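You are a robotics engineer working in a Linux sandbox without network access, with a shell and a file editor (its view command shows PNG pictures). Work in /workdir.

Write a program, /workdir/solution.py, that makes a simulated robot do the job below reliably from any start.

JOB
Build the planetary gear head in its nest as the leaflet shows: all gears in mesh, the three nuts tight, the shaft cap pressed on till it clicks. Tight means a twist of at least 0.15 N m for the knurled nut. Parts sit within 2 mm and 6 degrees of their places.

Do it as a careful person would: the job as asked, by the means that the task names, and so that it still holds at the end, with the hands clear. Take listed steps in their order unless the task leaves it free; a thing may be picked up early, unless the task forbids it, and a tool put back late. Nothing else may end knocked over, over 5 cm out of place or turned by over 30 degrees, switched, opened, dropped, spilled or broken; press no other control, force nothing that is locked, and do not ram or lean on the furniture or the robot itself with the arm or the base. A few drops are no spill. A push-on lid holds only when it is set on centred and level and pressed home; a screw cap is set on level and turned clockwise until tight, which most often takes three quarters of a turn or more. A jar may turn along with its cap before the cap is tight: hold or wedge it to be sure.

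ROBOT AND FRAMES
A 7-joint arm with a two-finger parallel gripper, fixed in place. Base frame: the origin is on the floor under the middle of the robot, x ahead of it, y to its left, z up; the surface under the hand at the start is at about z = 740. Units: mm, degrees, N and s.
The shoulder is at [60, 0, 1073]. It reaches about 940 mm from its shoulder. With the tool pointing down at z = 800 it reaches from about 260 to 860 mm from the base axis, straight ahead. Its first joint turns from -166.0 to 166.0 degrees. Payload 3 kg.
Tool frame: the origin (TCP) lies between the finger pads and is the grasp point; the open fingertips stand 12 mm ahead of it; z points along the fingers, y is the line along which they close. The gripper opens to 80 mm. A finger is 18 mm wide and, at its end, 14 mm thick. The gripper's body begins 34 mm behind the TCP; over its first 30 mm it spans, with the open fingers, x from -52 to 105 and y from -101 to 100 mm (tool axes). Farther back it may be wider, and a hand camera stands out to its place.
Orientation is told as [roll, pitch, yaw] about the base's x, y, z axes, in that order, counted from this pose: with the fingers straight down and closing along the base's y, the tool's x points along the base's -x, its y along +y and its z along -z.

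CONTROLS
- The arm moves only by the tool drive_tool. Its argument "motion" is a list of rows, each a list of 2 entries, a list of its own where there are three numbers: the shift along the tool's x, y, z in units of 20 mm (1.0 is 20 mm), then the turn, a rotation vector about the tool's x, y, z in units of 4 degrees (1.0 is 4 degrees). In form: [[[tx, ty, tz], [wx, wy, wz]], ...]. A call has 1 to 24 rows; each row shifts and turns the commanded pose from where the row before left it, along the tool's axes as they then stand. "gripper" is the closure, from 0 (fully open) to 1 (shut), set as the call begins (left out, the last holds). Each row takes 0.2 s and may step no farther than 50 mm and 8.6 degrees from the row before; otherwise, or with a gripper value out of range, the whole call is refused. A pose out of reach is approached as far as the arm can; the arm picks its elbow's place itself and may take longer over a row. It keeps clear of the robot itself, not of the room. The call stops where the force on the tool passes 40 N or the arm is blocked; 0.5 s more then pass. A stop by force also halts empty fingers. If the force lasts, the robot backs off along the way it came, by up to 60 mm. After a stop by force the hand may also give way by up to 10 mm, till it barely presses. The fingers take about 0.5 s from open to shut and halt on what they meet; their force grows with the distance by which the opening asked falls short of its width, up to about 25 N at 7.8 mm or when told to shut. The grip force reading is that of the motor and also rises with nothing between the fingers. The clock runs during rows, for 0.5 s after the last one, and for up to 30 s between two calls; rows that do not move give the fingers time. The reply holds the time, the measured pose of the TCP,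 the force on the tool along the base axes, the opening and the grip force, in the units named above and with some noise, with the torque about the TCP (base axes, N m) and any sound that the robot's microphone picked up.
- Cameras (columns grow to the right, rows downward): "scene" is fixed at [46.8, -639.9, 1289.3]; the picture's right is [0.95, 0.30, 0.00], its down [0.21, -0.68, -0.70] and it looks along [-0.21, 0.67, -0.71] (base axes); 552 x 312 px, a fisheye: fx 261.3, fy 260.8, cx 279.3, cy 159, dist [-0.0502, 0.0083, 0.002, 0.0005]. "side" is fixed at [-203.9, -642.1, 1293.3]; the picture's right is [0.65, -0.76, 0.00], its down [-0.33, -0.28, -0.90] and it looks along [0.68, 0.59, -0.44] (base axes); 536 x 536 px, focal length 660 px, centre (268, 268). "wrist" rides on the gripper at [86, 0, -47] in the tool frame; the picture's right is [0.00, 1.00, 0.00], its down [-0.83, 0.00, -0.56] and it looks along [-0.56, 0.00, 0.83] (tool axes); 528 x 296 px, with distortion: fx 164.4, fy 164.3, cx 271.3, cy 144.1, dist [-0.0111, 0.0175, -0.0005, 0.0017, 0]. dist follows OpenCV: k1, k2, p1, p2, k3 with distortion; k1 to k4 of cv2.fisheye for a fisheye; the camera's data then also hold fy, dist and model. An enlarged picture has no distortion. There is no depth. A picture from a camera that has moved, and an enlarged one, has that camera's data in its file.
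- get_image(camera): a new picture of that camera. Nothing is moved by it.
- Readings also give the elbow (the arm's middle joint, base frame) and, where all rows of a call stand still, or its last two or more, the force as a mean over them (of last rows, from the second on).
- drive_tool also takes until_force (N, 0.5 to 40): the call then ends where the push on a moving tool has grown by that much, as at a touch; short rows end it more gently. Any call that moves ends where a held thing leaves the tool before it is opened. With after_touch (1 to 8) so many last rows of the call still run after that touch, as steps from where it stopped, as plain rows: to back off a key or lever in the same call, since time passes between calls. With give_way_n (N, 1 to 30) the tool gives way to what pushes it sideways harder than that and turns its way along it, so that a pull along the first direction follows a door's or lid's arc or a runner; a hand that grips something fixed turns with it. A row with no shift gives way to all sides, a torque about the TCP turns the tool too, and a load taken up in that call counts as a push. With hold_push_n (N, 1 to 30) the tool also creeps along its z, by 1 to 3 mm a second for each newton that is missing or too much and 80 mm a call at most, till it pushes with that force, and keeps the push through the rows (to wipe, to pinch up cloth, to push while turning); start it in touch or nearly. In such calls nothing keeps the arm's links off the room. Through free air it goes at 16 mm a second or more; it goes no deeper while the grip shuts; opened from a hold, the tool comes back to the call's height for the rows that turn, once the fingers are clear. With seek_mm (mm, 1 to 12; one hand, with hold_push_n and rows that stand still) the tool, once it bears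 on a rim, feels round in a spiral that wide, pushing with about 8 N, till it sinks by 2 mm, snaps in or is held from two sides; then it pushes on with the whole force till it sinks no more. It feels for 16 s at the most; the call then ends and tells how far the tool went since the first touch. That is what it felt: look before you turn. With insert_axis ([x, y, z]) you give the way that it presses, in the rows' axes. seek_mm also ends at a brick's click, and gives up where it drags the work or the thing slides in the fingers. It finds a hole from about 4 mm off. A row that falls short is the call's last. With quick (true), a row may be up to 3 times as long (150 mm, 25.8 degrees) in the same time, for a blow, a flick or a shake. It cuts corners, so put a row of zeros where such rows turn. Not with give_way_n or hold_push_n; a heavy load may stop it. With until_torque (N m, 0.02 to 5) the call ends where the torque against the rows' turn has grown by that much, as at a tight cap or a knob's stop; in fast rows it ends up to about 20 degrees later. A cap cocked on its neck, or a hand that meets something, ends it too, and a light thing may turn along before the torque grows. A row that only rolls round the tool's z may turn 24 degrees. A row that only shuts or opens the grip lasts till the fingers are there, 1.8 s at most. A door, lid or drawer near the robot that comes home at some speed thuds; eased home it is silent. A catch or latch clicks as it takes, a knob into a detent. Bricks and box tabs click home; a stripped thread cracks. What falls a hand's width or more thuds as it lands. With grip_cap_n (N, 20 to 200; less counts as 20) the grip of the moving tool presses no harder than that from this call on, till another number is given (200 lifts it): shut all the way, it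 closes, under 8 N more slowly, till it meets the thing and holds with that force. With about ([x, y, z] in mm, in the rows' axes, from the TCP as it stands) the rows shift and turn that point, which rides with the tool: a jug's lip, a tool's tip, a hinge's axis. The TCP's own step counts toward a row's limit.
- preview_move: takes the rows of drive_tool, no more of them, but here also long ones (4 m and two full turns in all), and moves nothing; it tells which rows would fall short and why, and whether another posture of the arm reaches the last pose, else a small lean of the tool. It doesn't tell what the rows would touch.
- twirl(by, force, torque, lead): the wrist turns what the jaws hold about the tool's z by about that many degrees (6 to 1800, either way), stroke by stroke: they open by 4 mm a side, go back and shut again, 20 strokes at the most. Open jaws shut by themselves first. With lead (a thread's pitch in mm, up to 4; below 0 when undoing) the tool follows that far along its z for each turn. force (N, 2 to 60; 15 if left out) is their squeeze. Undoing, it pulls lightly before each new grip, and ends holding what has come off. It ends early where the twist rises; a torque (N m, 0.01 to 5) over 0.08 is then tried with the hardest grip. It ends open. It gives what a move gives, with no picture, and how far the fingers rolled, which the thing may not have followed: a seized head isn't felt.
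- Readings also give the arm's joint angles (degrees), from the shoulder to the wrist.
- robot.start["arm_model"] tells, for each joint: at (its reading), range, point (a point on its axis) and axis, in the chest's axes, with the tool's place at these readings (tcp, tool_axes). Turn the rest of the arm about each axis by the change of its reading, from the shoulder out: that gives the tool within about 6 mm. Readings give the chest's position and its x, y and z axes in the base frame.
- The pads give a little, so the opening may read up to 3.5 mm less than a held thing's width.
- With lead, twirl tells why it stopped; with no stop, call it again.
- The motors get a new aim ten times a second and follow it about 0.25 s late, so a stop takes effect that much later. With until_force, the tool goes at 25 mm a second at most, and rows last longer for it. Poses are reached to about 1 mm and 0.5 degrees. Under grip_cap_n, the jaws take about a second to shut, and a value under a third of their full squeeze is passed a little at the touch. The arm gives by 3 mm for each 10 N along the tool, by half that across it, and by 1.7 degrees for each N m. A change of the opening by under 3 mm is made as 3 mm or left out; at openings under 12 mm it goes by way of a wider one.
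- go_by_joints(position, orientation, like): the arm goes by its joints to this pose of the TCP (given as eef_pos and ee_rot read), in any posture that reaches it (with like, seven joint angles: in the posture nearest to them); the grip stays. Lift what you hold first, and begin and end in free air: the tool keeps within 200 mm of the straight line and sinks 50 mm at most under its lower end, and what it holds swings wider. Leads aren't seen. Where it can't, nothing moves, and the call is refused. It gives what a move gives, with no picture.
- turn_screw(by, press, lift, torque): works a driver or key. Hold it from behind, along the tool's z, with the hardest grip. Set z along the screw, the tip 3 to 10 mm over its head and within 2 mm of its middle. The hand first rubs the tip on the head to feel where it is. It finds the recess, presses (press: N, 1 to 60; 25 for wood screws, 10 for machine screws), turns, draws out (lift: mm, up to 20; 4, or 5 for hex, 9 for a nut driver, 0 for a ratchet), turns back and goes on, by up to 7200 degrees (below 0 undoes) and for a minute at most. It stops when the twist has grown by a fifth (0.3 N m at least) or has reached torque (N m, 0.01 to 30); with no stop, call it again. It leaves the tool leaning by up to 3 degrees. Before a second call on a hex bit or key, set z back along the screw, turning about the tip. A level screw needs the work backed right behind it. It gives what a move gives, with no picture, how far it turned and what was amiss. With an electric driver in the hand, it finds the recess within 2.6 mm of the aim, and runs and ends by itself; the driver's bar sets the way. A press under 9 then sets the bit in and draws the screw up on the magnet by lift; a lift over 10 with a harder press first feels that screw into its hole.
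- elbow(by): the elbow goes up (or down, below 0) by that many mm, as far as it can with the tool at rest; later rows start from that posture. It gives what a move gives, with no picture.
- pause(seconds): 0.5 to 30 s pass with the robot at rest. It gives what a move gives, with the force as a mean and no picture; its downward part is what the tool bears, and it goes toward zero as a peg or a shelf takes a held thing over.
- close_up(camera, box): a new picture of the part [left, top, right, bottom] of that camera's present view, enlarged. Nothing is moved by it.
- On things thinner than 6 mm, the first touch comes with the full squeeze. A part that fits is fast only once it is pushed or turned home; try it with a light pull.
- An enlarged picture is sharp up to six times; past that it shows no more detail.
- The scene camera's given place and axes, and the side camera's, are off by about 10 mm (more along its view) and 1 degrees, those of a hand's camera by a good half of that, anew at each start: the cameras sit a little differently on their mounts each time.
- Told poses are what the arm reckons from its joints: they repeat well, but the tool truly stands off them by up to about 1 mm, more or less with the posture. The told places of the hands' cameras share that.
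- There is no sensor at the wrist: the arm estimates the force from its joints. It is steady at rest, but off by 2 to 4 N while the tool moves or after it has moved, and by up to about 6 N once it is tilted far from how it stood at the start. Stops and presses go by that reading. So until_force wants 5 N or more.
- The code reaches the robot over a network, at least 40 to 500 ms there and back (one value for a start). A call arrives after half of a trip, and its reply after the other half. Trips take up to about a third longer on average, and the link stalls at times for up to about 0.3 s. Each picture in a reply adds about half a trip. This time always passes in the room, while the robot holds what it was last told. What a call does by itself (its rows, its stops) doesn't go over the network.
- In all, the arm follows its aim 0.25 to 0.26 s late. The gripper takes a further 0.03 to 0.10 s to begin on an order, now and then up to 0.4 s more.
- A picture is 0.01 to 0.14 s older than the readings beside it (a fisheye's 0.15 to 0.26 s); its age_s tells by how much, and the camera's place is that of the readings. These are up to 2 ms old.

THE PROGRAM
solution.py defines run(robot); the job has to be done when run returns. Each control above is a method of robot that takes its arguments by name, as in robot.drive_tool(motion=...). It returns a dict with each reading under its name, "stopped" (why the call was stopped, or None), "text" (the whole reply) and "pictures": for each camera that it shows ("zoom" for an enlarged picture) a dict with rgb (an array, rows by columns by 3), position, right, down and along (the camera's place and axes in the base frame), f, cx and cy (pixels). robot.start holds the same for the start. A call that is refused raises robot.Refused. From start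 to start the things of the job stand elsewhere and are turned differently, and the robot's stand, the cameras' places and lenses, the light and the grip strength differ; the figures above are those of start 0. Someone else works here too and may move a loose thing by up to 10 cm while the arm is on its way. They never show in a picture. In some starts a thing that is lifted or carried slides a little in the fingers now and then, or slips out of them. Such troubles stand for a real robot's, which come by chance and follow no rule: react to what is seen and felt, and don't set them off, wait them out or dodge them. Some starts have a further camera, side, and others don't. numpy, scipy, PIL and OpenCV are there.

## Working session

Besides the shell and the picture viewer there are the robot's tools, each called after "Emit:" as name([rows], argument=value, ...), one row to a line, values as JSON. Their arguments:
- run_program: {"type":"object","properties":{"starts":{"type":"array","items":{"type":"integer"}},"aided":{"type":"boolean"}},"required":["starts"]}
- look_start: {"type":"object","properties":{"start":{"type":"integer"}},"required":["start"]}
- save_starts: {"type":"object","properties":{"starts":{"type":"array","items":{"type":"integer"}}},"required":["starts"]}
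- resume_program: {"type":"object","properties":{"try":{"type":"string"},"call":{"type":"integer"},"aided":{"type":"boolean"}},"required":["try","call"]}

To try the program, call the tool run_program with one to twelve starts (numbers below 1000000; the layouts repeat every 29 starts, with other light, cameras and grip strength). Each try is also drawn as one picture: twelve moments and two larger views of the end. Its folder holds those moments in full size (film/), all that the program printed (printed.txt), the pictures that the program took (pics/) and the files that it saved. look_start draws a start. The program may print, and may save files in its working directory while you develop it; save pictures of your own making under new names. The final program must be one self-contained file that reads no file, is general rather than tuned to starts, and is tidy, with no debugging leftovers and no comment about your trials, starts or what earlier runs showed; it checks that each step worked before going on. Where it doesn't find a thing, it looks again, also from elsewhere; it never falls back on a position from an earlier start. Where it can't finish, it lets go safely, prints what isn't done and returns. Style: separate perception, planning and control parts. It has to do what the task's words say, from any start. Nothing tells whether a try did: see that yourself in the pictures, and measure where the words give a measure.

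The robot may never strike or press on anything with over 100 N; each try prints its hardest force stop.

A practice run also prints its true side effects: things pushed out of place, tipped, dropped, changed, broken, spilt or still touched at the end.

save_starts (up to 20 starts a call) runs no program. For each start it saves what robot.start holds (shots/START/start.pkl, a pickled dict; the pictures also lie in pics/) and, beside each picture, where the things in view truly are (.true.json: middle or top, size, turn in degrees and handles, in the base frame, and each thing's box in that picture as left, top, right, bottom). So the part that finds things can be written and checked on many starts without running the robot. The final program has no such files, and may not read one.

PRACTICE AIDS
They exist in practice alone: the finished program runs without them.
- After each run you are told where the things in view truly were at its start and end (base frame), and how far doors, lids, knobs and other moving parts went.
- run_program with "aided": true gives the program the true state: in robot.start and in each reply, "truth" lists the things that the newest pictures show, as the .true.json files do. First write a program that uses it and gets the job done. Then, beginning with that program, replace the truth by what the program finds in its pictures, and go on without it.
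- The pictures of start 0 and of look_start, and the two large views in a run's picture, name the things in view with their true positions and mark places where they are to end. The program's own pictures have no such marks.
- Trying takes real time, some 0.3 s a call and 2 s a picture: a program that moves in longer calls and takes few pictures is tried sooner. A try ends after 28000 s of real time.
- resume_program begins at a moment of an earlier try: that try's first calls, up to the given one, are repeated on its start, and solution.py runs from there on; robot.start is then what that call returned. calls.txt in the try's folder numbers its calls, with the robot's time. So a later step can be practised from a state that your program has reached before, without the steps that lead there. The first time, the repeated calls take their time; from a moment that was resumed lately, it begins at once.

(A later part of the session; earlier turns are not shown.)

```bash
cd /workdir && wc -l src/* && cat src/60_job.py
```

```text
   112 src/00_head.py
   218 src/10_shapes.py
   130 src/15_bench.py
   289 src/20_view.py
   174 src/25_find.py
   214 src/27_identify.py
    32 src/30_camera.py
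   262 src/40_plan.py
   407 src/45_grasp.py
   197 src/50_arm.py
   650 src/60_job.py
  2685 total


# ======================================================================================
# The job: looking round
# ======================================================================================

class Scout:
    """Moves the camera about and keeps the record of the bench up to date."""
    SURVEY_HEIGHTS = (320.0, 230.0, 380.0)
    NEST_VIEWS = ((-90, 35, 0, 100), (0, 110, 60, 150), (0, 0, -70, 130), (0, 35, 0, 100),
                  (90, 35, 0, 100), (170, 35, 0, 100))   # heading; the TCP ahead, aside and above

    def __init__(self, arm, camera, bench):
        self.arm, self.camera, self.bench = arm, camera, bench
        self.mat = None
        self.nest_views = []
        self.doubts = []

    def place_nest(self, nest):
        self.bench.nest, self.bench.table = nest, nest[2, 3]
        self.bench.fixed = [Thing(NEST, nest)] + self.bench.fixed[1:]

    def find_nest(self):
        """Looks for the nest from one place after another, until close views bear out what is seen."""
        self.arm.unfold()
        for radius, azimuth in product((400.0, 500.0), (azimuth_of(self.arm.tool[:3, 3]), 0, 50, -50, 100, -100)):
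            with suppress(Trouble):
                self.glimpse_nest(overview(azimuth, self.bench, radius))
                self.calibrate()
                return
        raise Lost("the nest is nowhere to be seen")

    def glimpse_nest(self, tool):
        self.arm.travel(tool)
        self.camera.mount = np.zeros(6)
        view = self.camera.whole()
        spot = spot_nest(view, self.bench.table)
        nest = None if spot is None else fit_nest(self.camera.framing(Thing(NEST, upright(spot)).hull(15)), spot)
        if nest is None:
            raise Trouble("the nest is not in view")
        self.place_nest(nest)
        self.bench.blocks = [wall_block(nest)]
        self.mat = mat_colour(view, nest)

    def find_leaflet(self):
        """Finds the leaflet's stand, which the hand has to keep clear of. Gives the view that shows it."""
        for ahead, aside, lean in ((130, 0, -10), (60, 0, 0), (100, 120, -10), (100, -120, -10)):
            tool = tool_pose(transform(self.bench.nest, [ahead, aside, 360]), yaw_of(self.bench.nest), lean)
            self.arm.travel(leaned_into_reach(tool))
            view = self.camera.whole()
            if self.place_leaflet(view):
                return view
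        raise Trouble("the leaflet is nowhere to be seen")

    def place_leaflet(self, view):
        found = find_leaflet(view, self.mat, self.bench.nest)
        if found:
            self.bench.blocks = [wall_block(self.bench.nest), leaflet_block(*found)]
        return bool(found)

    def calibrate(self):
        """Learns the camera's true mount and the nest's exact place."""
        bench = self.bench
        leaflet_view = self.find_leaflet()
        self.nest_views = [self.camera.framing(bench.fixed[0].hull())]
        for turn, ahead, aside, above in self.NEST_VIEWS:
            heading = azimuth_of(bench.nest[:3, 3]) + turn
            tool = upright(bench.base[:3, 3], heading) @ tool_pose([ahead, aside, above], 0)
            if reachable(tool) and in_free_air(tool, bench, bench.obstacles()):
                self.arm.travel(tool)
                self.nest_views.append(self.camera.framing(bench.fixed[0].hull()))
        self.camera.mount, nest = calibrate(self.nest_views, bench.nest, self.camera.mount)
        if agreement(NEST, nest, self.nest_views) < 0.5:
            raise Trouble("the nest does not look as it should")
        self.place_nest(nest)
        leaflet_view.set_mount(self.camera.mount)
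        self.place_leaflet(leaflet_view)

    def touch_nest(self):
        """Feels the height of the nest, and ties the camera's measures to it."""
        arm, bench = self.arm, self.bench
        tool = plan_press(bench.base[:3, 3], 0, heading_of(arm.tool), bench.obstacles())
        arm.open_to(0)
        arm.travel(raised(tool, 20))
        if not arm.feel(35, step=1.0):
            raise Trouble("the nest cannot be felt where it was seen")
        error = arm.tool[2, 3] - tool[2, 3]
        arm.rise(20)
        self.camera.mount, nest = calibrate(self.nest_views, raised(bench.nest, error), self.camera.mount)
        self.place_nest(nest)
        for thing in bench.loose + bench.fixed[1:]:
            thing.frame = raised(thing.frame, error)

    def note(self, thing):
        """Puts a thing on the record, in the place of any that was thought to be right there."""
        bench, shape = self.bench, thing.shape
        if shape is HOLDER:
            bench.fixed = [other for other in bench.fixed if other.shape is not HOLDER] + [thing]

        def distance(other):
            return level_distance(other.middle, thing.middle)

        bench.loose = [other for other in bench.loose if distance(other) > 0.6 * (other.shape.radius + shape.radius)]
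        alike = [other for other in bench.loose if other.shape is shape]
        if alike and len(alike) >= bench.wanted.count(shape) and min(map(distance, alike)) < 50 + shape.radius:
            bench.loose.remove(min(alike, key=distance))
        if shape is not HOLDER:
            bench.loose.append(thing)

    def scan(self):
        """Takes stock of what the camera sees from where it is."""
        bench, view = self.bench, self.camera.whole()
        gone = vanished(view, self.mat, bench)
        bench.loose = [thing for thing in bench.loose if thing not in gone]
        for patch in new_patches(view, self.mat, bench, 46):
            middle = patch.mean(0)
            zoom, found = None, True
            for _ in range(3):
                known = silhouette(view, bench.loose + bench.fixed[1:], 3.0)
                rest = patch[view.sample(known.astype(np.float32), view.project(patch)[None])[0] < 0.5]
                if not found or len(rest) < 0.15 * len(patch):
                    break
                zoom = zoom or self.camera.framing(middle + (patch - middle) * 1.15 + unit(patch - middle) * 14)
                found = identify(zoom, self.mat, bench, rest)
                if found:
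                    self.note(found)
                elif len(rest) > 25:
                    self.doubts.append(rest.mean(0))

    def surplus(self, shape):
        """How many more of that shape are on the record than there must be."""
        known = [thing.shape for thing in self.bench.loose + self.bench.fixed]
        return known.count(shape) - ([step.shape for step in STEPS] + [HOLDER]).count(shape)

    def missing(self):
        return {shape for shape in self.bench.wanted + [HOLDER] if self.surplus(shape) < 0}

    def survey(self, found, near=None, heights=SURVEY_HEIGHTS):
        """Looks all over the table, beginning near that point, until `found` says yes."""
        arm, bench = self.arm, self.bench
        arm.open_to(FULL_OPENING)
        for height in heights:
            cells = bench_cells(bench)
            while not found() and (tool := next_look(cells, near, height, arm.goal, bench)) is not None:
                cells = cells[~covered(cells, tool, bench)]
                arm.travel(tool)
                self.scan()
            self.check_doubts(found)

    def check_doubts(self, found):
        """Takes a closer look at patches that could not be made out."""
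        doubts, self.doubts, seen = self.doubts, [], []
        for point in doubts:
            others = seen + [thing.middle for thing in self.bench.loose + self.bench.fixed]
            if not found() and all(level_distance(point, other) > 35 for other in others):
                seen.append(point)
                with suppress(Trouble):
                    ring = point + 45 * direction(np.arange(0, 360, 45))
                    self.arm.travel(look_pose(ring, azimuth_of(point), 190, self.bench))
                    self.scan()
        self.doubts = []

    def review(self, things, found):
        """Takes a closer look at things on the record, as the one that is sought may have been taken for another."""
        for thing in things:
            if not found() and thing in self.bench.loose:
                with suppress(Trouble):
                    self.look_closely(thing, azimuth_of(thing.middle))

    def find(self, shape):
        """The handiest loose thing of that shape."""
        def candidates():
            return [thing for thing in self.bench.loose if thing.shape is shape]

        if not candidates():
            self.review([thing for thing in self.bench.loose if self.surplus(thing.shape) > 0], candidates)
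            self.survey(candidates)
            self.review(list(self.bench.loose), candidates)
        if not candidates():
            raise Lost(f"no {shape.name} is to be seen")
        return min(candidates(), key=lambda thing: (tilt_of(thing.frame) > 10,
                                                    level_distance(thing.middle, self.bench.nest[:3, 3])))

    def look_closely(self, thing, heading):
        """Makes the thing out anew from near by. Gives it and the view; or None, if it is no longer there."""
        bench = self.bench
        self.arm.travel(look_pose(thing.hull(), heading, max(150, thing.top - bench.table + 120), bench))
        view = self.camera.framing(thing.hull(14))
        bench.loose.remove(thing)
        seen = identify(view, self.mat, bench, view.ground(view.project(thing.hull()), bench.table), thing)
        if seen:
            self.note(seen)
        if not seen or seen.shape is not thing.shape:
            self.survey(lambda: thing.shape not in self.missing(), thing.middle, self.SURVEY_HEIGHTS[:1])
            return None
        if seen.shape.period and not seen.shape.keyed and not lies_tilted(seen.frame):
            seen.frame = seen.frame @ upright([0, 0, 0], tooth_phase(view, seen.frame))
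        return seen, view


# ======================================================================================
# The job: taking parts up and setting them down
# ======================================================================================

class Handler:
    """Gets a part into the hand so that it can be built in."""

    def __init__(self, scout):
        self.scout, self.arm, self.camera, self.bench = scout, scout.arm, scout.camera, scout.bench

    def plan_grip(self, thing, seats):
        """A grip for the thing, or None; and whether it can be built in with that grip or has to be moved first."""
        grip = seats and not overhangs_nest(thing, self.bench) and plan_straight_grip(thing, seats, self.bench)
        if grip:
            return grip, True
        ways = [thing, thing.reversed()] if thing.shape.reversible and lies_tilted(thing.frame) else [thing]
        options = [(*plan, way.frame) for way in ways if (plan := plan_moving_grip(way, self.bench))]
        _, grip, thing.frame = min(options, key=lambda option: option[0], default=(0, None, thing.frame))
        return grip, False

    def take(self, thing, seats):
        """Takes the thing up if it suits the seats, and tells so; else gets it to a better place."""
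        grip, _ = self.plan_grip(thing, seats)
        if grip:
            self.arm.open_to(hold_of(thing).width + grip.gap)
        looked = self.scout.look_closely(thing, heading_of(grip.tool_for(thing)) if grip else azimuth_of(thing.middle))
        if not looked:
            return False
        thing, view = looked
        for _ in range(2):
            grip, ready = self.plan_grip(thing, seats)
            if not grip:
                self.work_free(thing)
                return False
            if self.hover(thing, view, grip):
                self.pick(thing, grip)
                if not ready:
                    self.set_down()
                return ready
            self.arm.rise_clear()
        raise Trouble(f"it cannot be told which way up the {thing.shape.name} is")

    def take_off(self, thing, view):
        """Takes up a part that is stuck on the gear head."""
        self.bench.loose.append(thing)
        try:
            grip, _ = self.plan_grip(thing, [])
            if grip and self.hover(thing, view, grip):
                self.pick(thing, grip)
        finally:
            self.bench.loose = [other for other in self.bench.loose if other is not thing]

    def fetch(self, shape, seats):
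        for _ in range(9):
            if self.take(self.scout.find(shape), seats):
                return
        raise Trouble(f"the {shape.name} does not come to stand where it can be taken")

    def hover(self, thing, first_view, grip):
        """Goes over the thing and measures it once more. Tells whether it is the way up that it was taken to be."""
        arm, hold, before = self.arm, hold_of(thing), tilt_of(thing.frame)
        arm.open_to(hold.width + grip.gap)
        arm.travel(raised(grip.tool_for(thing), grip.depth(thing) + 2))
        views = [first_view, self.camera.framing(thing.hull(5))]
        frame, score = measure_either_way_up(thing, views, self.bench.neighbours(thing))
        if score < LEAST_AGREEMENT:
            raise Trouble(f"the {thing.shape.name} is not where it was just now")
        thing.frame = frame
        return abs(tilt_of(frame) - before) < 90

    def pick(self, thing, grip):
        """Sinks onto the thing from just above it, grips it and lifts it."""
        arm, shape, hold = self.arm, thing.shape, hold_of(thing)
        tool, depth = grip.tool_for(thing), grip.depth(thing)
        arm.settle(raised(tool, depth), tolerance=min(0.9, grip.gap / 10))
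        if arm.feel(depth, 8.0, 4.0) and arm.tool[2, 3] > tool[2, 3] + 2:
            raise Trouble(f"the fingers met something on their way to the {shape.name}")
        arm.shut()
        if not arm.grips(hold):
            arm.open_to(hold.width + grip.gap)
            raise Trouble(f"the fingers did not get hold of the {shape.name}")
        self.bench.loose.remove(thing)
        frame = fit_gripped(thing, hold.pinch, self.camera.framing(thing.hull(3)), self.bench.neighbours(thing))
        arm.load = load_of(Thing(shape, frame), arm.tool)
        arm.rise(14, 3.5)

    def work_free(self, thing):
        """Gets a thing away from a place where it cannot be taken in its usual way."""
        arm, rough = self.arm, lies_tilted(thing.frame) and plan_rough_grip(thing, self.bench)
        if not rough:
            self.drag(thing)
            return
        opening, tool = rough
        arm.open_to(opening)
        arm.travel(raised(tool, 18))
        if arm.feel(18, 8.0, 3.0) and arm.tool[2, 3] > tool[2, 3] + 4:
            raise Trouble(f"the fingers met something on their way to the {thing.shape.name}")
        arm.shut()
        if arm.opening < LEAST_OPENING:
            raise Trouble(f"the fingers did not get hold of the {thing.shape.name}")
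< truncated lines 314-342 >
... = plan_set_down(load, release, arm.tool, self.bench)
        stand = load.at(tool)
        arm.travel(raised(tool, 28 if load.askew else 18))
        if not load.askew:
            self.look_at_load()
            arm.follow(line(arm.goal, raised(load.tool_for(stand.frame), 8), 4.0))
        arm.feel(36 if load.askew else 8 if release.height else 14)
        stand = load.at(arm.tool)
        arm.open_to(max(load.hold.width * (not load.askew), arm.opening) + load.hold.gap)
        if release.back_off:
            arm.drive(line(arm.goal, shifted(arm.goal, -release.back_off * arm.goal[:3, 2]), 5.0))
        rest = load.shape.falls_to(tilt_of(stand.frame))
        yaw = bearing_of(stand.frame[:3, 2]) if 0 < rest < 180 else yaw_of(stand.frame)
        frame = resting_pose(load.shape, rest, yaw, np.array([*stand.middle[:2], self.bench.table]))
        self.bench.loose.append(Thing(load.shape, frame))
        arm.rise_clear()

    def clear_nest(self):
        """Moves away whatever reaches into the room of the gear head."""
        for _ in range(6):
            in_the_way = [thing for thing in self.bench.loose if overhangs_nest(thing, self.bench)]
            if not in_the_way:
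                return
            self.take(in_the_way[0], [])
        raise Trouble(f"the {in_the_way[0].shape.name} is still in the way")


# ======================================================================================
# The job: screwing a nut on
# ======================================================================================

class NutRunner:
    """Turns a nut down its stud in long strokes. The fingertips stay above the hub, which is in their way."""
    WRIST_BACK, STROKE = -190.0, 290.0
    TIPS_TIGHTENING, TIPS_TURNING, TIPS_RETURNING = UPPER_HUB_TOP + np.array([1.8, 2.8, 5.0])
    LAST_BIT, TIGHT = 0.8, 0.15

    def __init__(self, arm, camera, bench, seat):
        self.arm, self.camera, self.bench, self.seat = arm, camera, bench, seat

    def over_stud(self, tips):
        height = self.bench.base[2, 3] + tips + FINGERTIP
        return tool_pose([*self.seat[:2, 3], height], heading_of(self.arm.goal))

    def gap(self):
        """How far the nut is above its seat, as seen between the open fingers."""
        self.arm.open_to(HOLDS[NUT].width + HOLDS[NUT].slack)
        view = self.camera.framing(Thing(NUT, raised(self.seat, 3)).hull(8))
        frame, score = fit_seated(NUT, self.seat, view, 9, [])
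        if score < LEAST_AGREEMENT:
            raise Trouble("the nut is not seen on its stud")
        return frame[2, 3] - self.seat[2, 3]

    def stroke(self, angle, sink):
        arm = self.arm
        sag = np.clip(arm.goal[2, 3] - arm.tool[2, 3], -0.7, 0.7)
        arm.roll(raised(arm.goal, sag - sink), angle, shut=True)
        if not arm.grips(HOLDS[NUT]):
            raise Trouble("the nut is not between the fingers")

    def find_thread(self):
        """Turns the nut backwards on the stud's tip, and then forwards under a light push."""
        self.stroke(self.WRIST_BACK - self.arm.joints[6], 0.5)
        self.stroke(self.STROKE, 1.2)

    def wind_back(self, tips):
        """Turns the open hand back for the next stroke, and sinks till the fingertips are at that height."""
        arm = self.arm
        arm.roll(self.over_stud(self.TIPS_RETURNING), self.WRIST_BACK - arm.joints[6], self.TIPS_RETURNING - tips)

    def run_down(self):
        """Turns the nut until there is only a last bit to go."""
        before = np.inf
        for _ in range(14):
            gap = self.gap()
            if gap < self.LAST_BIT + 0.35:
                return
            if gap > max(4.5, before - 0.3):
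                self.find_thread()
                before = np.inf
            else:
                self.wind_back(self.TIPS_TURNING + max(0.0, gap - 4.3))
                self.stroke(min(self.STROKE, 360 * (gap - self.LAST_BIT) / STUD_PITCH), 0.8)
                before = gap
        raise Trouble("the nut does not run down its stud")

    def tighten(self):
        """Turns the nut home. Unless the twist is felt to be enough, a full stroke with the hardest grip follows."""
        self.wind_back(self.TIPS_TIGHTENING)
        twist = self.arm.tighten()
        if twist < self.TIGHT:
            self.wind_back(self.TIPS_TIGHTENING)
            self.stroke(self.STROKE, 0.0)
        if self.gap() > 1.2:
            raise Trouble("the nut has stopped short of its seat")

    def screw_on(self):
        """Begins with the nut in the fingers on its stud's tip, or with it on the stud and the hand above it."""
        if self.arm.load:
            self.find_thread()
        else:
            self.arm.travel(self.over_stud(STUD_TOP + NUT.height + 6))
            self.arm.open_to(HOLDS[NUT].width + HOLDS[NUT].slack)
            self.arm.settle(self.over_stud(self.TIPS_RETURNING), tolerance=0.6)
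        self.run_down()
        self.tighten()


# ======================================================================================
# The job: building the gear head
# ======================================================================================

class Builder:
    """Carries out the steps of the leaflet and checks each of them."""
    ATTEMPTS = 8
    SEEN_WITHIN, FELT_WITHIN = 2.6, 1.4
    LIGHT_PUSH, FIRM_PUSH = 13, 28

    def __init__(self, handler):
        self.handler, self.scout = handler, handler.scout
        self.arm, self.camera, self.bench = handler.arm, handler.camera, handler.bench
        self.pins = None
        self.stage = []    # the top carrier and the planet gears on it
        self.seat = None   # the seat that the present part has been brought to

    def install(self, step):
        """Builds the step's part in. After a trouble it goes on from wherever the part is then."""
        self.seat, self.bench.mishaps, trouble = None, [], None
        for _ in range(self.ATTEMPTS):
            try:
                if trouble:
                    self.recover(step, trouble)
                if self.seat is None:
                    self.bring(step)
                self.finish(step)
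                return
            except Lost:
                raise
            except Trouble as new_trouble:
                trouble = new_trouble
                if not isinstance(trouble, Dropped):
                    self.bench.mishaps.append(self.arm.target)
                print(f"Trying again, as {trouble}.")
        raise Trouble(f"the {step.shape.name} did not go in")

    def recover(self, step, trouble):
        """Gets the hand free and finds the part again, on its seat or on the table."""
        arm, place = self.arm, self.arm.tool[:3, 3]
        if arm.load:
            self.handler.set_down()
            self.seat = None
            return
        if self.seat is not None:
            least = PLAIN_AGREEMENT if isinstance(trouble, Dropped) else LEAST_AGREEMENT
            if level_distance(place, self.seat[:3, 3]) < 110 and self.locate(step)[1] > least:
                return
        arm.rise_clear()
        if self.seat is not None or isinstance(trouble, Dropped):
            self.seat = None
            self.scout.survey(lambda: step.shape not in self.scout.missing(), place, Scout.SURVEY_HEIGHTS[:1])

    def seats(self, step):
        return seats_of(step, self.bench.base, self.pins)

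    def bring(self, step):
        self.handler.clear_nest()
        self.handler.fetch(step.shape, self.seats(step))
        self.insert(step)

    def insert(self, step):
        """Lowers the load into its seat, as far as it can go while it is held."""
        arm, load, hold = self.arm, self.arm.load, HOLDS[step.shape]
        choice = best_seat(load, self.seats(step), self.bench.obstacles())
        if choice is None:
            raise Trouble(f"the {step.shape.name} is not held so that it can be built in")
        self.seat = seat = choice[1]

        def height():
            return load.at(arm.tool).position[2] - seat[2, 3]

        for _ in range(2):
            arm.travel(raised(load.tool_for(seat), step.entry + 10))
            self.handler.look_at_load()
            target = load.tool_for(seat)
            lowest = max(step.rest, release_height(target, hold.width + hold.slack, self.bench.obstacles()))
            arm.settle(raised(target, step.entry + 2.5), load.grasp[:3, 3])
            for radius in (0.8, 1.5, 2.3, None):
                arm.feel(height() - lowest + 2, 7.0)
                if height() > lowest + 1.2 and radius:
                    arm.work_in(load.at(arm.goal).position, radius, step.wiggle, 8, height() - lowest)
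                if height() <= lowest + 1.2:
                    return
            arm.rise(step.entry + 4 - height(), 3.0)
        raise Trouble(f"the {step.shape.name} does not slide into its place")

    def finish(self, step):
        """Gets the part that is on its seat all the way home, lets it go and makes sure that it sits well."""
        if step.shape is NUT:
            NutRunner(self.arm, self.camera, self.bench, self.seat).screw_on()
        if step.nudge and self.arm.load:
            self.arm.clicked = False
            self.arm.bear_down(self.LIGHT_PUSH, 8)
        if self.arm.load or step.shape is NUT:
            self.release(step.shape)
        if step.push_fit and not self.press_home(step, self.FIRM_PUSH):
            raise Trouble(f"the {step.shape.name} is not pressed home")
        frame, score, view = self.locate(step)
        if not self.sits_well(frame, score) and step.shape is not NUT:
            self.press_home(step, self.LIGHT_PUSH)
            frame, score, view = self.locate(step)
        if self.sits_well(frame, score):
            self.record(step, upright(self.seat[:3, 3], yaw_of(frame)), view)
            return
        if score > LEAST_AGREEMENT and step.shape is not NUT:
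            self.handler.take_off(Thing(step.shape, frame), view)
        raise Trouble(f"the {step.shape.name} is not seen in its seat")

    def release(self, shape):
        self.arm.open_to(HOLDS[shape].width + HOLDS[shape].slack)
        self.arm.rise(max(shape.height, 20), 4.0)

    def press_home(self, step, force):
        """Presses on the part with the fingertips, in wider and wider circles. Tells whether it goes home."""
        arm, hold = self.arm, HOLDS[step.shape]
        top = transform(self.seat, (hold.top or step.shape.height) * UP)
        obstacles = Obstacles(self.bench.fixed + [Thing(step.shape, self.seat)], self.bench.blocks)
        tool = plan_press(top, hold.spread, heading_of(arm.tool), obstacles)
        above = step.entry + 5
        arm.travel(raised(tool, max(above, self.bench.base[2, 3] + STUD_TOP + 5 - top[2])))
        arm.open_to(hold.spread)
        arm.settle(raised(tool, above), tolerance=0.6)
        arm.feel(above + 3)
        arm.bear_down(force, 22)
        for radius in (1.2, 2.0, 2.6, None):
            home = arm.tool[2, 3] - tool[2, 3] < self.FELT_WITHIN and (arm.clicked or step.shape is not CAP)
            if home or not radius:
                break
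            arm.work_in(top, radius, step.wiggle, force)
        arm.bear_down(3, 5)
        arm.rise(25, 4.0)
        return home

    def sits_well(self, frame, score):
        error = inverse(self.seat) @ frame
        return score > LEAST_AGREEMENT and abs(error[2, 3]) < self.SEEN_WITHIN and tilt_of(error) < 3

    def locate(self, step):
        """Looks for the part on its seat, from other sides too unless it plainly sits well.
        Gives its pose, how well that agrees with the picture, and the picture."""
        bench, looks = self.bench, []
        part = Thing(step.shape, raised(self.seat, max(0, step.entry - 14)))
        top = max(thing.top for thing in bench.fixed + [part])
        middle = self.seat[:3, 3] if step.shape is NUT else bench.base[:3, 3]
        for heading in heading_of(self.arm.tool) + np.array([0, 120, -120]):
            tool = tool_pose([*(middle + 25 * direction(heading))[:2], top + 34], heading)
            if reachable(tool) or not looks:
                self.arm.travel(tool)
                looks.append(self.look_at_seat(step))
                if looks[-1][1] > PLAIN_AGREEMENT and self.sits_well(*looks[-1][:2]):
                    break
        return max(looks, key=lambda look: look[1] + 0.15 * self.sits_well(*look[:2]))

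    def look_at_seat(self, step):
        self.arm.open_to(FULL_OPENING)
        if step.shape in (STEEL_PLANET, NYLON_PLANET):
            view = self.camera.framing(Thing(PINS, self.pins).hull(14))
            self.seat = self.follow_pins(view, step.place) @ self.seat
        else:
            view = self.camera.framing(Thing(step.shape, self.seat).hull(8))
        blockers = [thing for thing in self.bench.fixed if thing.shape not in (NEST, HOLDER)]
        return *fit_seated(step.shape, self.seat, view, step.entry + 3, blockers), view

    def follow_pins(self, view, planets):
        """Measures how the top carrier stands now, and turns it so on the record. Gives the motion."""
        blockers = [thing for thing in self.bench.fixed[1:] if thing not in self.stage]
        pins = fit_pins(self.pins, planets, view, blockers)
        turn, self.pins = pins @ inverse(self.pins), pins
        for thing in self.stage:
            thing.frame = turn @ thing.frame
        return turn

    def record(self, step, frame, view):
        bench, thing = self.bench, Thing(step.shape, frame)
        if step.shape in (OUTPUT_CARRIER, STAGE_CARRIER):
            yaw = yaw_of(bench.base) + wrap(yaw_of(inverse(bench.base) @ frame), 120)
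            self.stage, self.pins = [], upright(transform(frame, HOLDS[step.shape].top * UP), yaw)
            self.follow_pins(view, 0)
        if step.shape in (OUTPUT_CARRIER, STAGE_CARRIER, STEEL_PLANET, NYLON_PLANET):
            self.stage.append(thing)
        bench.fixed.append(thing)
        bench.wanted.remove(step.shape)


def withdraw(handler):
    """Puts down what the hand still holds, and takes it clear of everything."""
    arm, bench = handler.arm, handler.bench
    for _ in range(4):
        try:
            if arm.load:
                handler.set_down()
            arm.travel(overview(azimuth_of(arm.tool[:3, 3]), bench))
            return
        except Trouble:
            bench.mishaps.append(arm.target)


def run(robot):
    bench = Bench(wanted=[step.shape for step in STEPS])
    arm = Arm(robot, bench)
    scout = Scout(arm, Camera(robot, arm), bench)
    handler = Handler(scout)
    try:
        scout.find_nest()
        scout.survey(lambda: not scout.missing(), bench.nest[:3, 3], Scout.SURVEY_HEIGHTS[:2])
        scout.touch_nest()
        builder = Builder(handler)
        for step in STEPS:
            builder.install(step)
        print("The gear head is built.")
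    except (Trouble, robot.Refused) as trouble:
        print(f"Stopped: {trouble}. Not built in: {', '.join(shape.name for shape in bench.wanted)}.")
    withdraw(handler)
```

```bash
cd /workdir && cat src/50_arm.py && sed -n 305,345p src/60_job.py
```

```text
# ======================================================================================
# Control: the arm and its hand
# ======================================================================================

ROW_SHIFT, ROW_TURN, ROW_ROLL, ROWS_PER_CALL = 20.0, 4.0, 23.9, 24
WIDTH_GIVE, LEAST_OPENING = 3.5, 2.0
GIVE_PER_NEWTON, DRIFT_PER_NEWTON = 0.3, 0.07


class Arm:
    """Drives the hand. `tool` is its measured pose, `goal` the pose that it was last told,
    and `target` the one that it last travelled to."""

    def __init__(self, robot, bench):
        self.robot, self.bench = robot, bench
        self.load = None
        self.clicked = False
        self.read(robot.start)
        self.goal = self.target = self.tool

    def read(self, reply):
        axes = Rotation.from_euler("xyz", reply["ee_rot"], degrees=True).as_matrix() @ TOOL_DOWN
        self.tool = pose(reply["eef_pos"], axes)
        self.opening = reply["grip_width"]
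        self.force = np.array(reply.get("mean force", reply["force"]))
        self.joints = np.array(reply["joint angles"])
        self.stopped = reply["stopped"]
        self.text = reply["text"]
        self.clicked |= any(row.startswith("heard") and ("snap" in row or "click" in row)
                            for row in self.text.splitlines())
        if self.load:
            self.check_load()

    def call(self, control, **arguments):
        try:
            self.read(control(**arguments))
        except self.robot.Refused as refusal:
            self.goal = self.tool
            raise Trouble(f"the robot refused a move ({refusal})") from refusal

    def check_load(self):
        load = self.load
        if self.opening < LEAST_OPENING or "left the tool" in self.text:
            self.load, self.goal = None, self.tool
            raise Dropped(f"the {load.shape.name} slipped out of the fingers")
        if not load.askew and not self.grips(load.hold):
            load.askew, self.goal = True, self.tool
            raise Trouble(f"the {load.shape.name} has turned in the fingers")

    def grips(self, hold):
        """Whether the opening is that of the fingers shut in this hold."""
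        return -WIDTH_GIVE - 1.5 < self.opening - hold.width < 3

    def rows_for(self, poses):
        rows = []
        for target in poses:
            step = inverse(self.goal) @ target
            rows.append(np.round([step[:3, 3] / ROW_SHIFT, rotation_vector(step[:3, :3]) / ROW_TURN], 7).tolist())
            self.goal = target
        return rows

    def drive(self, poses, **options):
        """Goes through the poses, a row for each. Tells whether it got to the end."""
        for first in range(0, len(poses), ROWS_PER_CALL):
            self.call(self.robot.drive_tool, motion=self.rows_for(poses[first:first + ROWS_PER_CALL]), **options)
            miss = inverse(self.goal) @ self.tool
            astray = np.linalg.norm(miss[:3, 3]) > 12 or tilt_of(miss) > 3 or abs(yaw_of(miss)) > 3
            if self.stopped or astray:
                self.goal = self.tool
                return False
        return True

    def follow(self, poses):
        """Goes through free air and comes to rest. Tells whether it got there."""
        end = poses[-1]
        for _ in range(2):
            if not self.drive(poses + [end]):
                return False
            miss = inverse(end) @ self.tool
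            if np.linalg.norm(miss[:3, 3]) < 2.0 and np.linalg.norm(rotation_vector(miss[:3, :3])) < 0.7:
                break
            self.goal = self.tool
            poses = line(self.goal, end, 5.0)
        return True

    def rise(self, height, step=6.0):
        self.drive(line(self.goal, raised(self.goal, height), step))

    def rise_clear(self):
        """Goes straight up until the fingers can open and shut above everything."""
        fingers = transform(self.tool, np.concatenate([finger_points(opening) for opening in (0, 40, FULL_OPENING)]))
        things = Obstacles(self.bench.fixed + self.bench.loose)
        lacking = max(8 - things.headroom(fingers, 20), self.bench.loose_top - fingers[:, 2].min())
        if lacking > 0:
            slow = raised(self.goal, min(lacking, 16))
            self.drive(line(self.goal, slow, 4.0) + line(slow, raised(self.goal, lacking), RISE_STEP))

    def lift_elbow(self):
        """The elbow drifts sideways in long sweeps, which costs reach; this brings it back up."""
        if abs(self.joints[2]) > 25:
            self.call(self.robot.elbow, by=200)
            self.goal = self.tool

    def unfold(self):
        """Goes by the joints to the usual posture, high over the table."""
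        azimuth = azimuth_of(self.tool[:3, 3])
        self.call(self.robot.go_by_joints, position=overview(azimuth, self.bench)[:3, 3].tolist(),
                  orientation=[0, 0, azimuth], like=[azimuth, -30, 0, 145, 0, 65, 0])
        self.goal = self.tool

    def travel(self, target):
        """Goes up, across everything on the bench, and down to the target."""
        points = hand_points(round(self.opening))
        if self.load:
            points = np.concatenate([points, self.load.at(np.eye(4)).points()])
        self.target = target
        for _ in range(2):
            if abs(self.joints[2]) > 90:
                high = overview(azimuth_of(self.goal[:3, 3]), self.bench)
                self.drive(plan_way(self.goal, high, points, self.bench)[0])
                self.unfold()
            across, down = plan_way(self.goal, target, points, self.bench)
            arrived = self.drive(across)
            if arrived or "out of reach" in self.text:
                self.lift_elbow()
            if arrived and self.follow(down):
                return
        raise Trouble(f"the arm did not get where it should ({self.stopped or 'out of reach'})")

    def settle(self, target, tip=(0, 0, 0), tolerance=0.3):
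        """Brings a point of the tool onto its place. The joints stick, so that tiny corrections do
        nothing: the hand goes a little away and comes back, until it has landed well."""
        self.follow(line(self.goal, target, 4.0))
        for attempt in range(7):
            error = transform(self.tool, tip) - transform(target, tip)
            if np.hypot(*error[:2]) < tolerance + 0.03 * attempt and abs(error[2]) < 1.0:
                return
            if attempt:
                self.goal = shifted(self.goal, 0.5 * (self.tool[:3, 3] - self.goal[:3, 3]))
            away = shifted(target, [2.5, 2.5, 3.0])
            self.drive(line(self.goal, away, 10) + [away] + line(away, target, 1.7) + [target])

    def feel(self, depth, force=6.0, step=1.5):
        """Sinks slowly by that much at the most. Tells whether it met something on the way."""
        start = self.goal
        if self.drive(line(start, raised(start, -depth), step), until_force=force):
            return False
        self.goal = raised(start, self.tool[2, 3] - start[2, 3])
        return True

    def press(self, force, poses):
        """Pushes along the fingers while it goes through the poses; the hand has to be in touch already."""
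        rows, end = self.rows_for(poses), self.goal
        self.call(self.robot.drive_tool, motion=rows, hold_push_n=force)
        depth = (self.tool[:3, 3] - end[:3, 3]) @ end[:3, 2] + GIVE_PER_NEWTON * max(self.force[2], 0)
        self.goal = self.tool if self.stopped else shifted(end, depth * end[:3, 2])

    def bear_down(self, force, rows):
        """Changes the push to that force and keeps it straight: under load the arm drifts away from its shoulder."""
        drift = DRIFT_PER_NEWTON * (force - max(self.force[2], 0)) * direction(azimuth_of(self.goal[:3, 3]))
        self.press(force, [shifted(self.goal, -drift * min(1.0, (row + 1) / 4)) for row in range(rows)])

    def work_in(self, point, radius, wiggle, force, room=np.inf):
        """Pushes down while that point goes round in small circles and the hand turns to and fro about it.
        With little room left to sink, the arm's own give makes the push, so that it cannot strike the end."""
        pivot, poses = pose(point), []
        for share in np.minimum(np.arange(ROWS_PER_CALL) / (ROWS_PER_CALL - 3), 1):
            aside = radius * min(1.0, 5 * share, 5 * (1 - share)) * direction(720 * share)
            poses.append(pivot @ upright(aside, wiggle * np.sin(2 * np.pi * share)) @ inverse(pivot) @ self.goal)
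        if room < 4.5:
            self.drive([raised(tool, -min(room, GIVE_PER_NEWTON * force)) for tool in poses])
        else:
            self.press(force, poses)

    def roll(self, start, angle, sink=0.0, shut=False):
        """Goes to `start`, rolls about the fingers there, clockwise, and then sinks by so much."""
        count = int(np.ceil(max(1, abs(angle) / ROW_ROLL)))
        poses = [self.goal] * shut + line(self.goal, start, 4.0)
        poses += [start @ upright([0, 0, 0], angle * share) for share in np.arange(1, count + 1) / count]
        self.drive(poses + [raised(poses[-1], -sink)], **({"gripper": 1.0} if shut else {}))

    def tighten(self, most=0.3):
        """Turns what is between the fingers until the twist rises. Gives the twist that was felt, in N m."""
        self.call(self.robot.twirl, by=900, lead=0.2, torque=most, force=25)
        self.goal = self.tool
        felt = re.search(r"(\d\.\d+) N m", self.stopped or "")
        return float(felt[1]) if felt else most * ("torque asked for" in self.text)

    def open_to(self, opening):
        self.load = None
        if abs(opening - self.opening) > 1:
            self.drive([self.goal], gripper=float(np.clip(1 - opening / FULL_OPENING, 0, 1)))

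    def shut(self):
        self.drive([self.goal], gripper=1.0)

    def drag(self, thing):
        """Draws the thing to a better place with a fingertip."""
        arm, drag = self.arm, plan_drag(thing, self.bench)
        arm.open_to(drag.opening)
        arm.travel(raised(drag.tool, 12))
        start = raised(arm.goal, -1.2) if arm.feel(12 + drag.depth, step=1.0) else arm.goal
        arm.drive([start] * 2 + line(start, shifted(start, drag.shift), 3.0))
        thing.frame = shifted(thing.frame, drag.shift)
        arm.rise_clear()

    def look_at_load(self):
        """Measures how the part sits in the hand now."""
        load = self.arm.load
        held = load.at(self.arm.tool)
        view = self.camera.framing(np.concatenate([held.hull(3), held.hull(3) - 6 * UP]))
        frame, score = fit_held(load.shape, held.frame, view)
        if score > LEAST_AGREEMENT:
            load.grasp = inverse(self.arm.tool) @ frame

    def set_down(self):
        """Stands the load on a free place of the mat."""
        arm, load = self.arm, self.arm.load
        release = (not load.askew and best_release(load)) or Release()
        tool = plan_set_down(load, release, arm.tool, self.bench)
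        stand = load.at(tool)
        arm.travel(raised(tool, 28 if load.askew else 18))
        if not load.askew:
            self.look_at_load()
            arm.follow(line(arm.goal, raised(load.tool_for(stand.frame), 8), 4.0))
        arm.feel(36 if load.askew else 8 if release.height else 14)
        stand = load.at(arm.tool)
        arm.open_to(max(load.hold.width * (not load.askew), arm.opening) + load.hold.gap)
        if release.back_off:
            arm.drive(line(arm.goal, shifted(arm.goal, -release.back_off * arm.goal[:3, 2]), 5.0))
        rest = load.shape.falls_to(tilt_of(stand.frame))
        yaw = bearing_of(stand.frame[:3, 2]) if 0 < rest < 180 else yaw_of(stand.frame)
        frame = resting_pose(load.shape, rest, yaw, np.array([*stand.middle[:2], self.bench.table]))
        self.bench.loose.append(Thing(load.shape, frame))
        arm.rise_clear()
```

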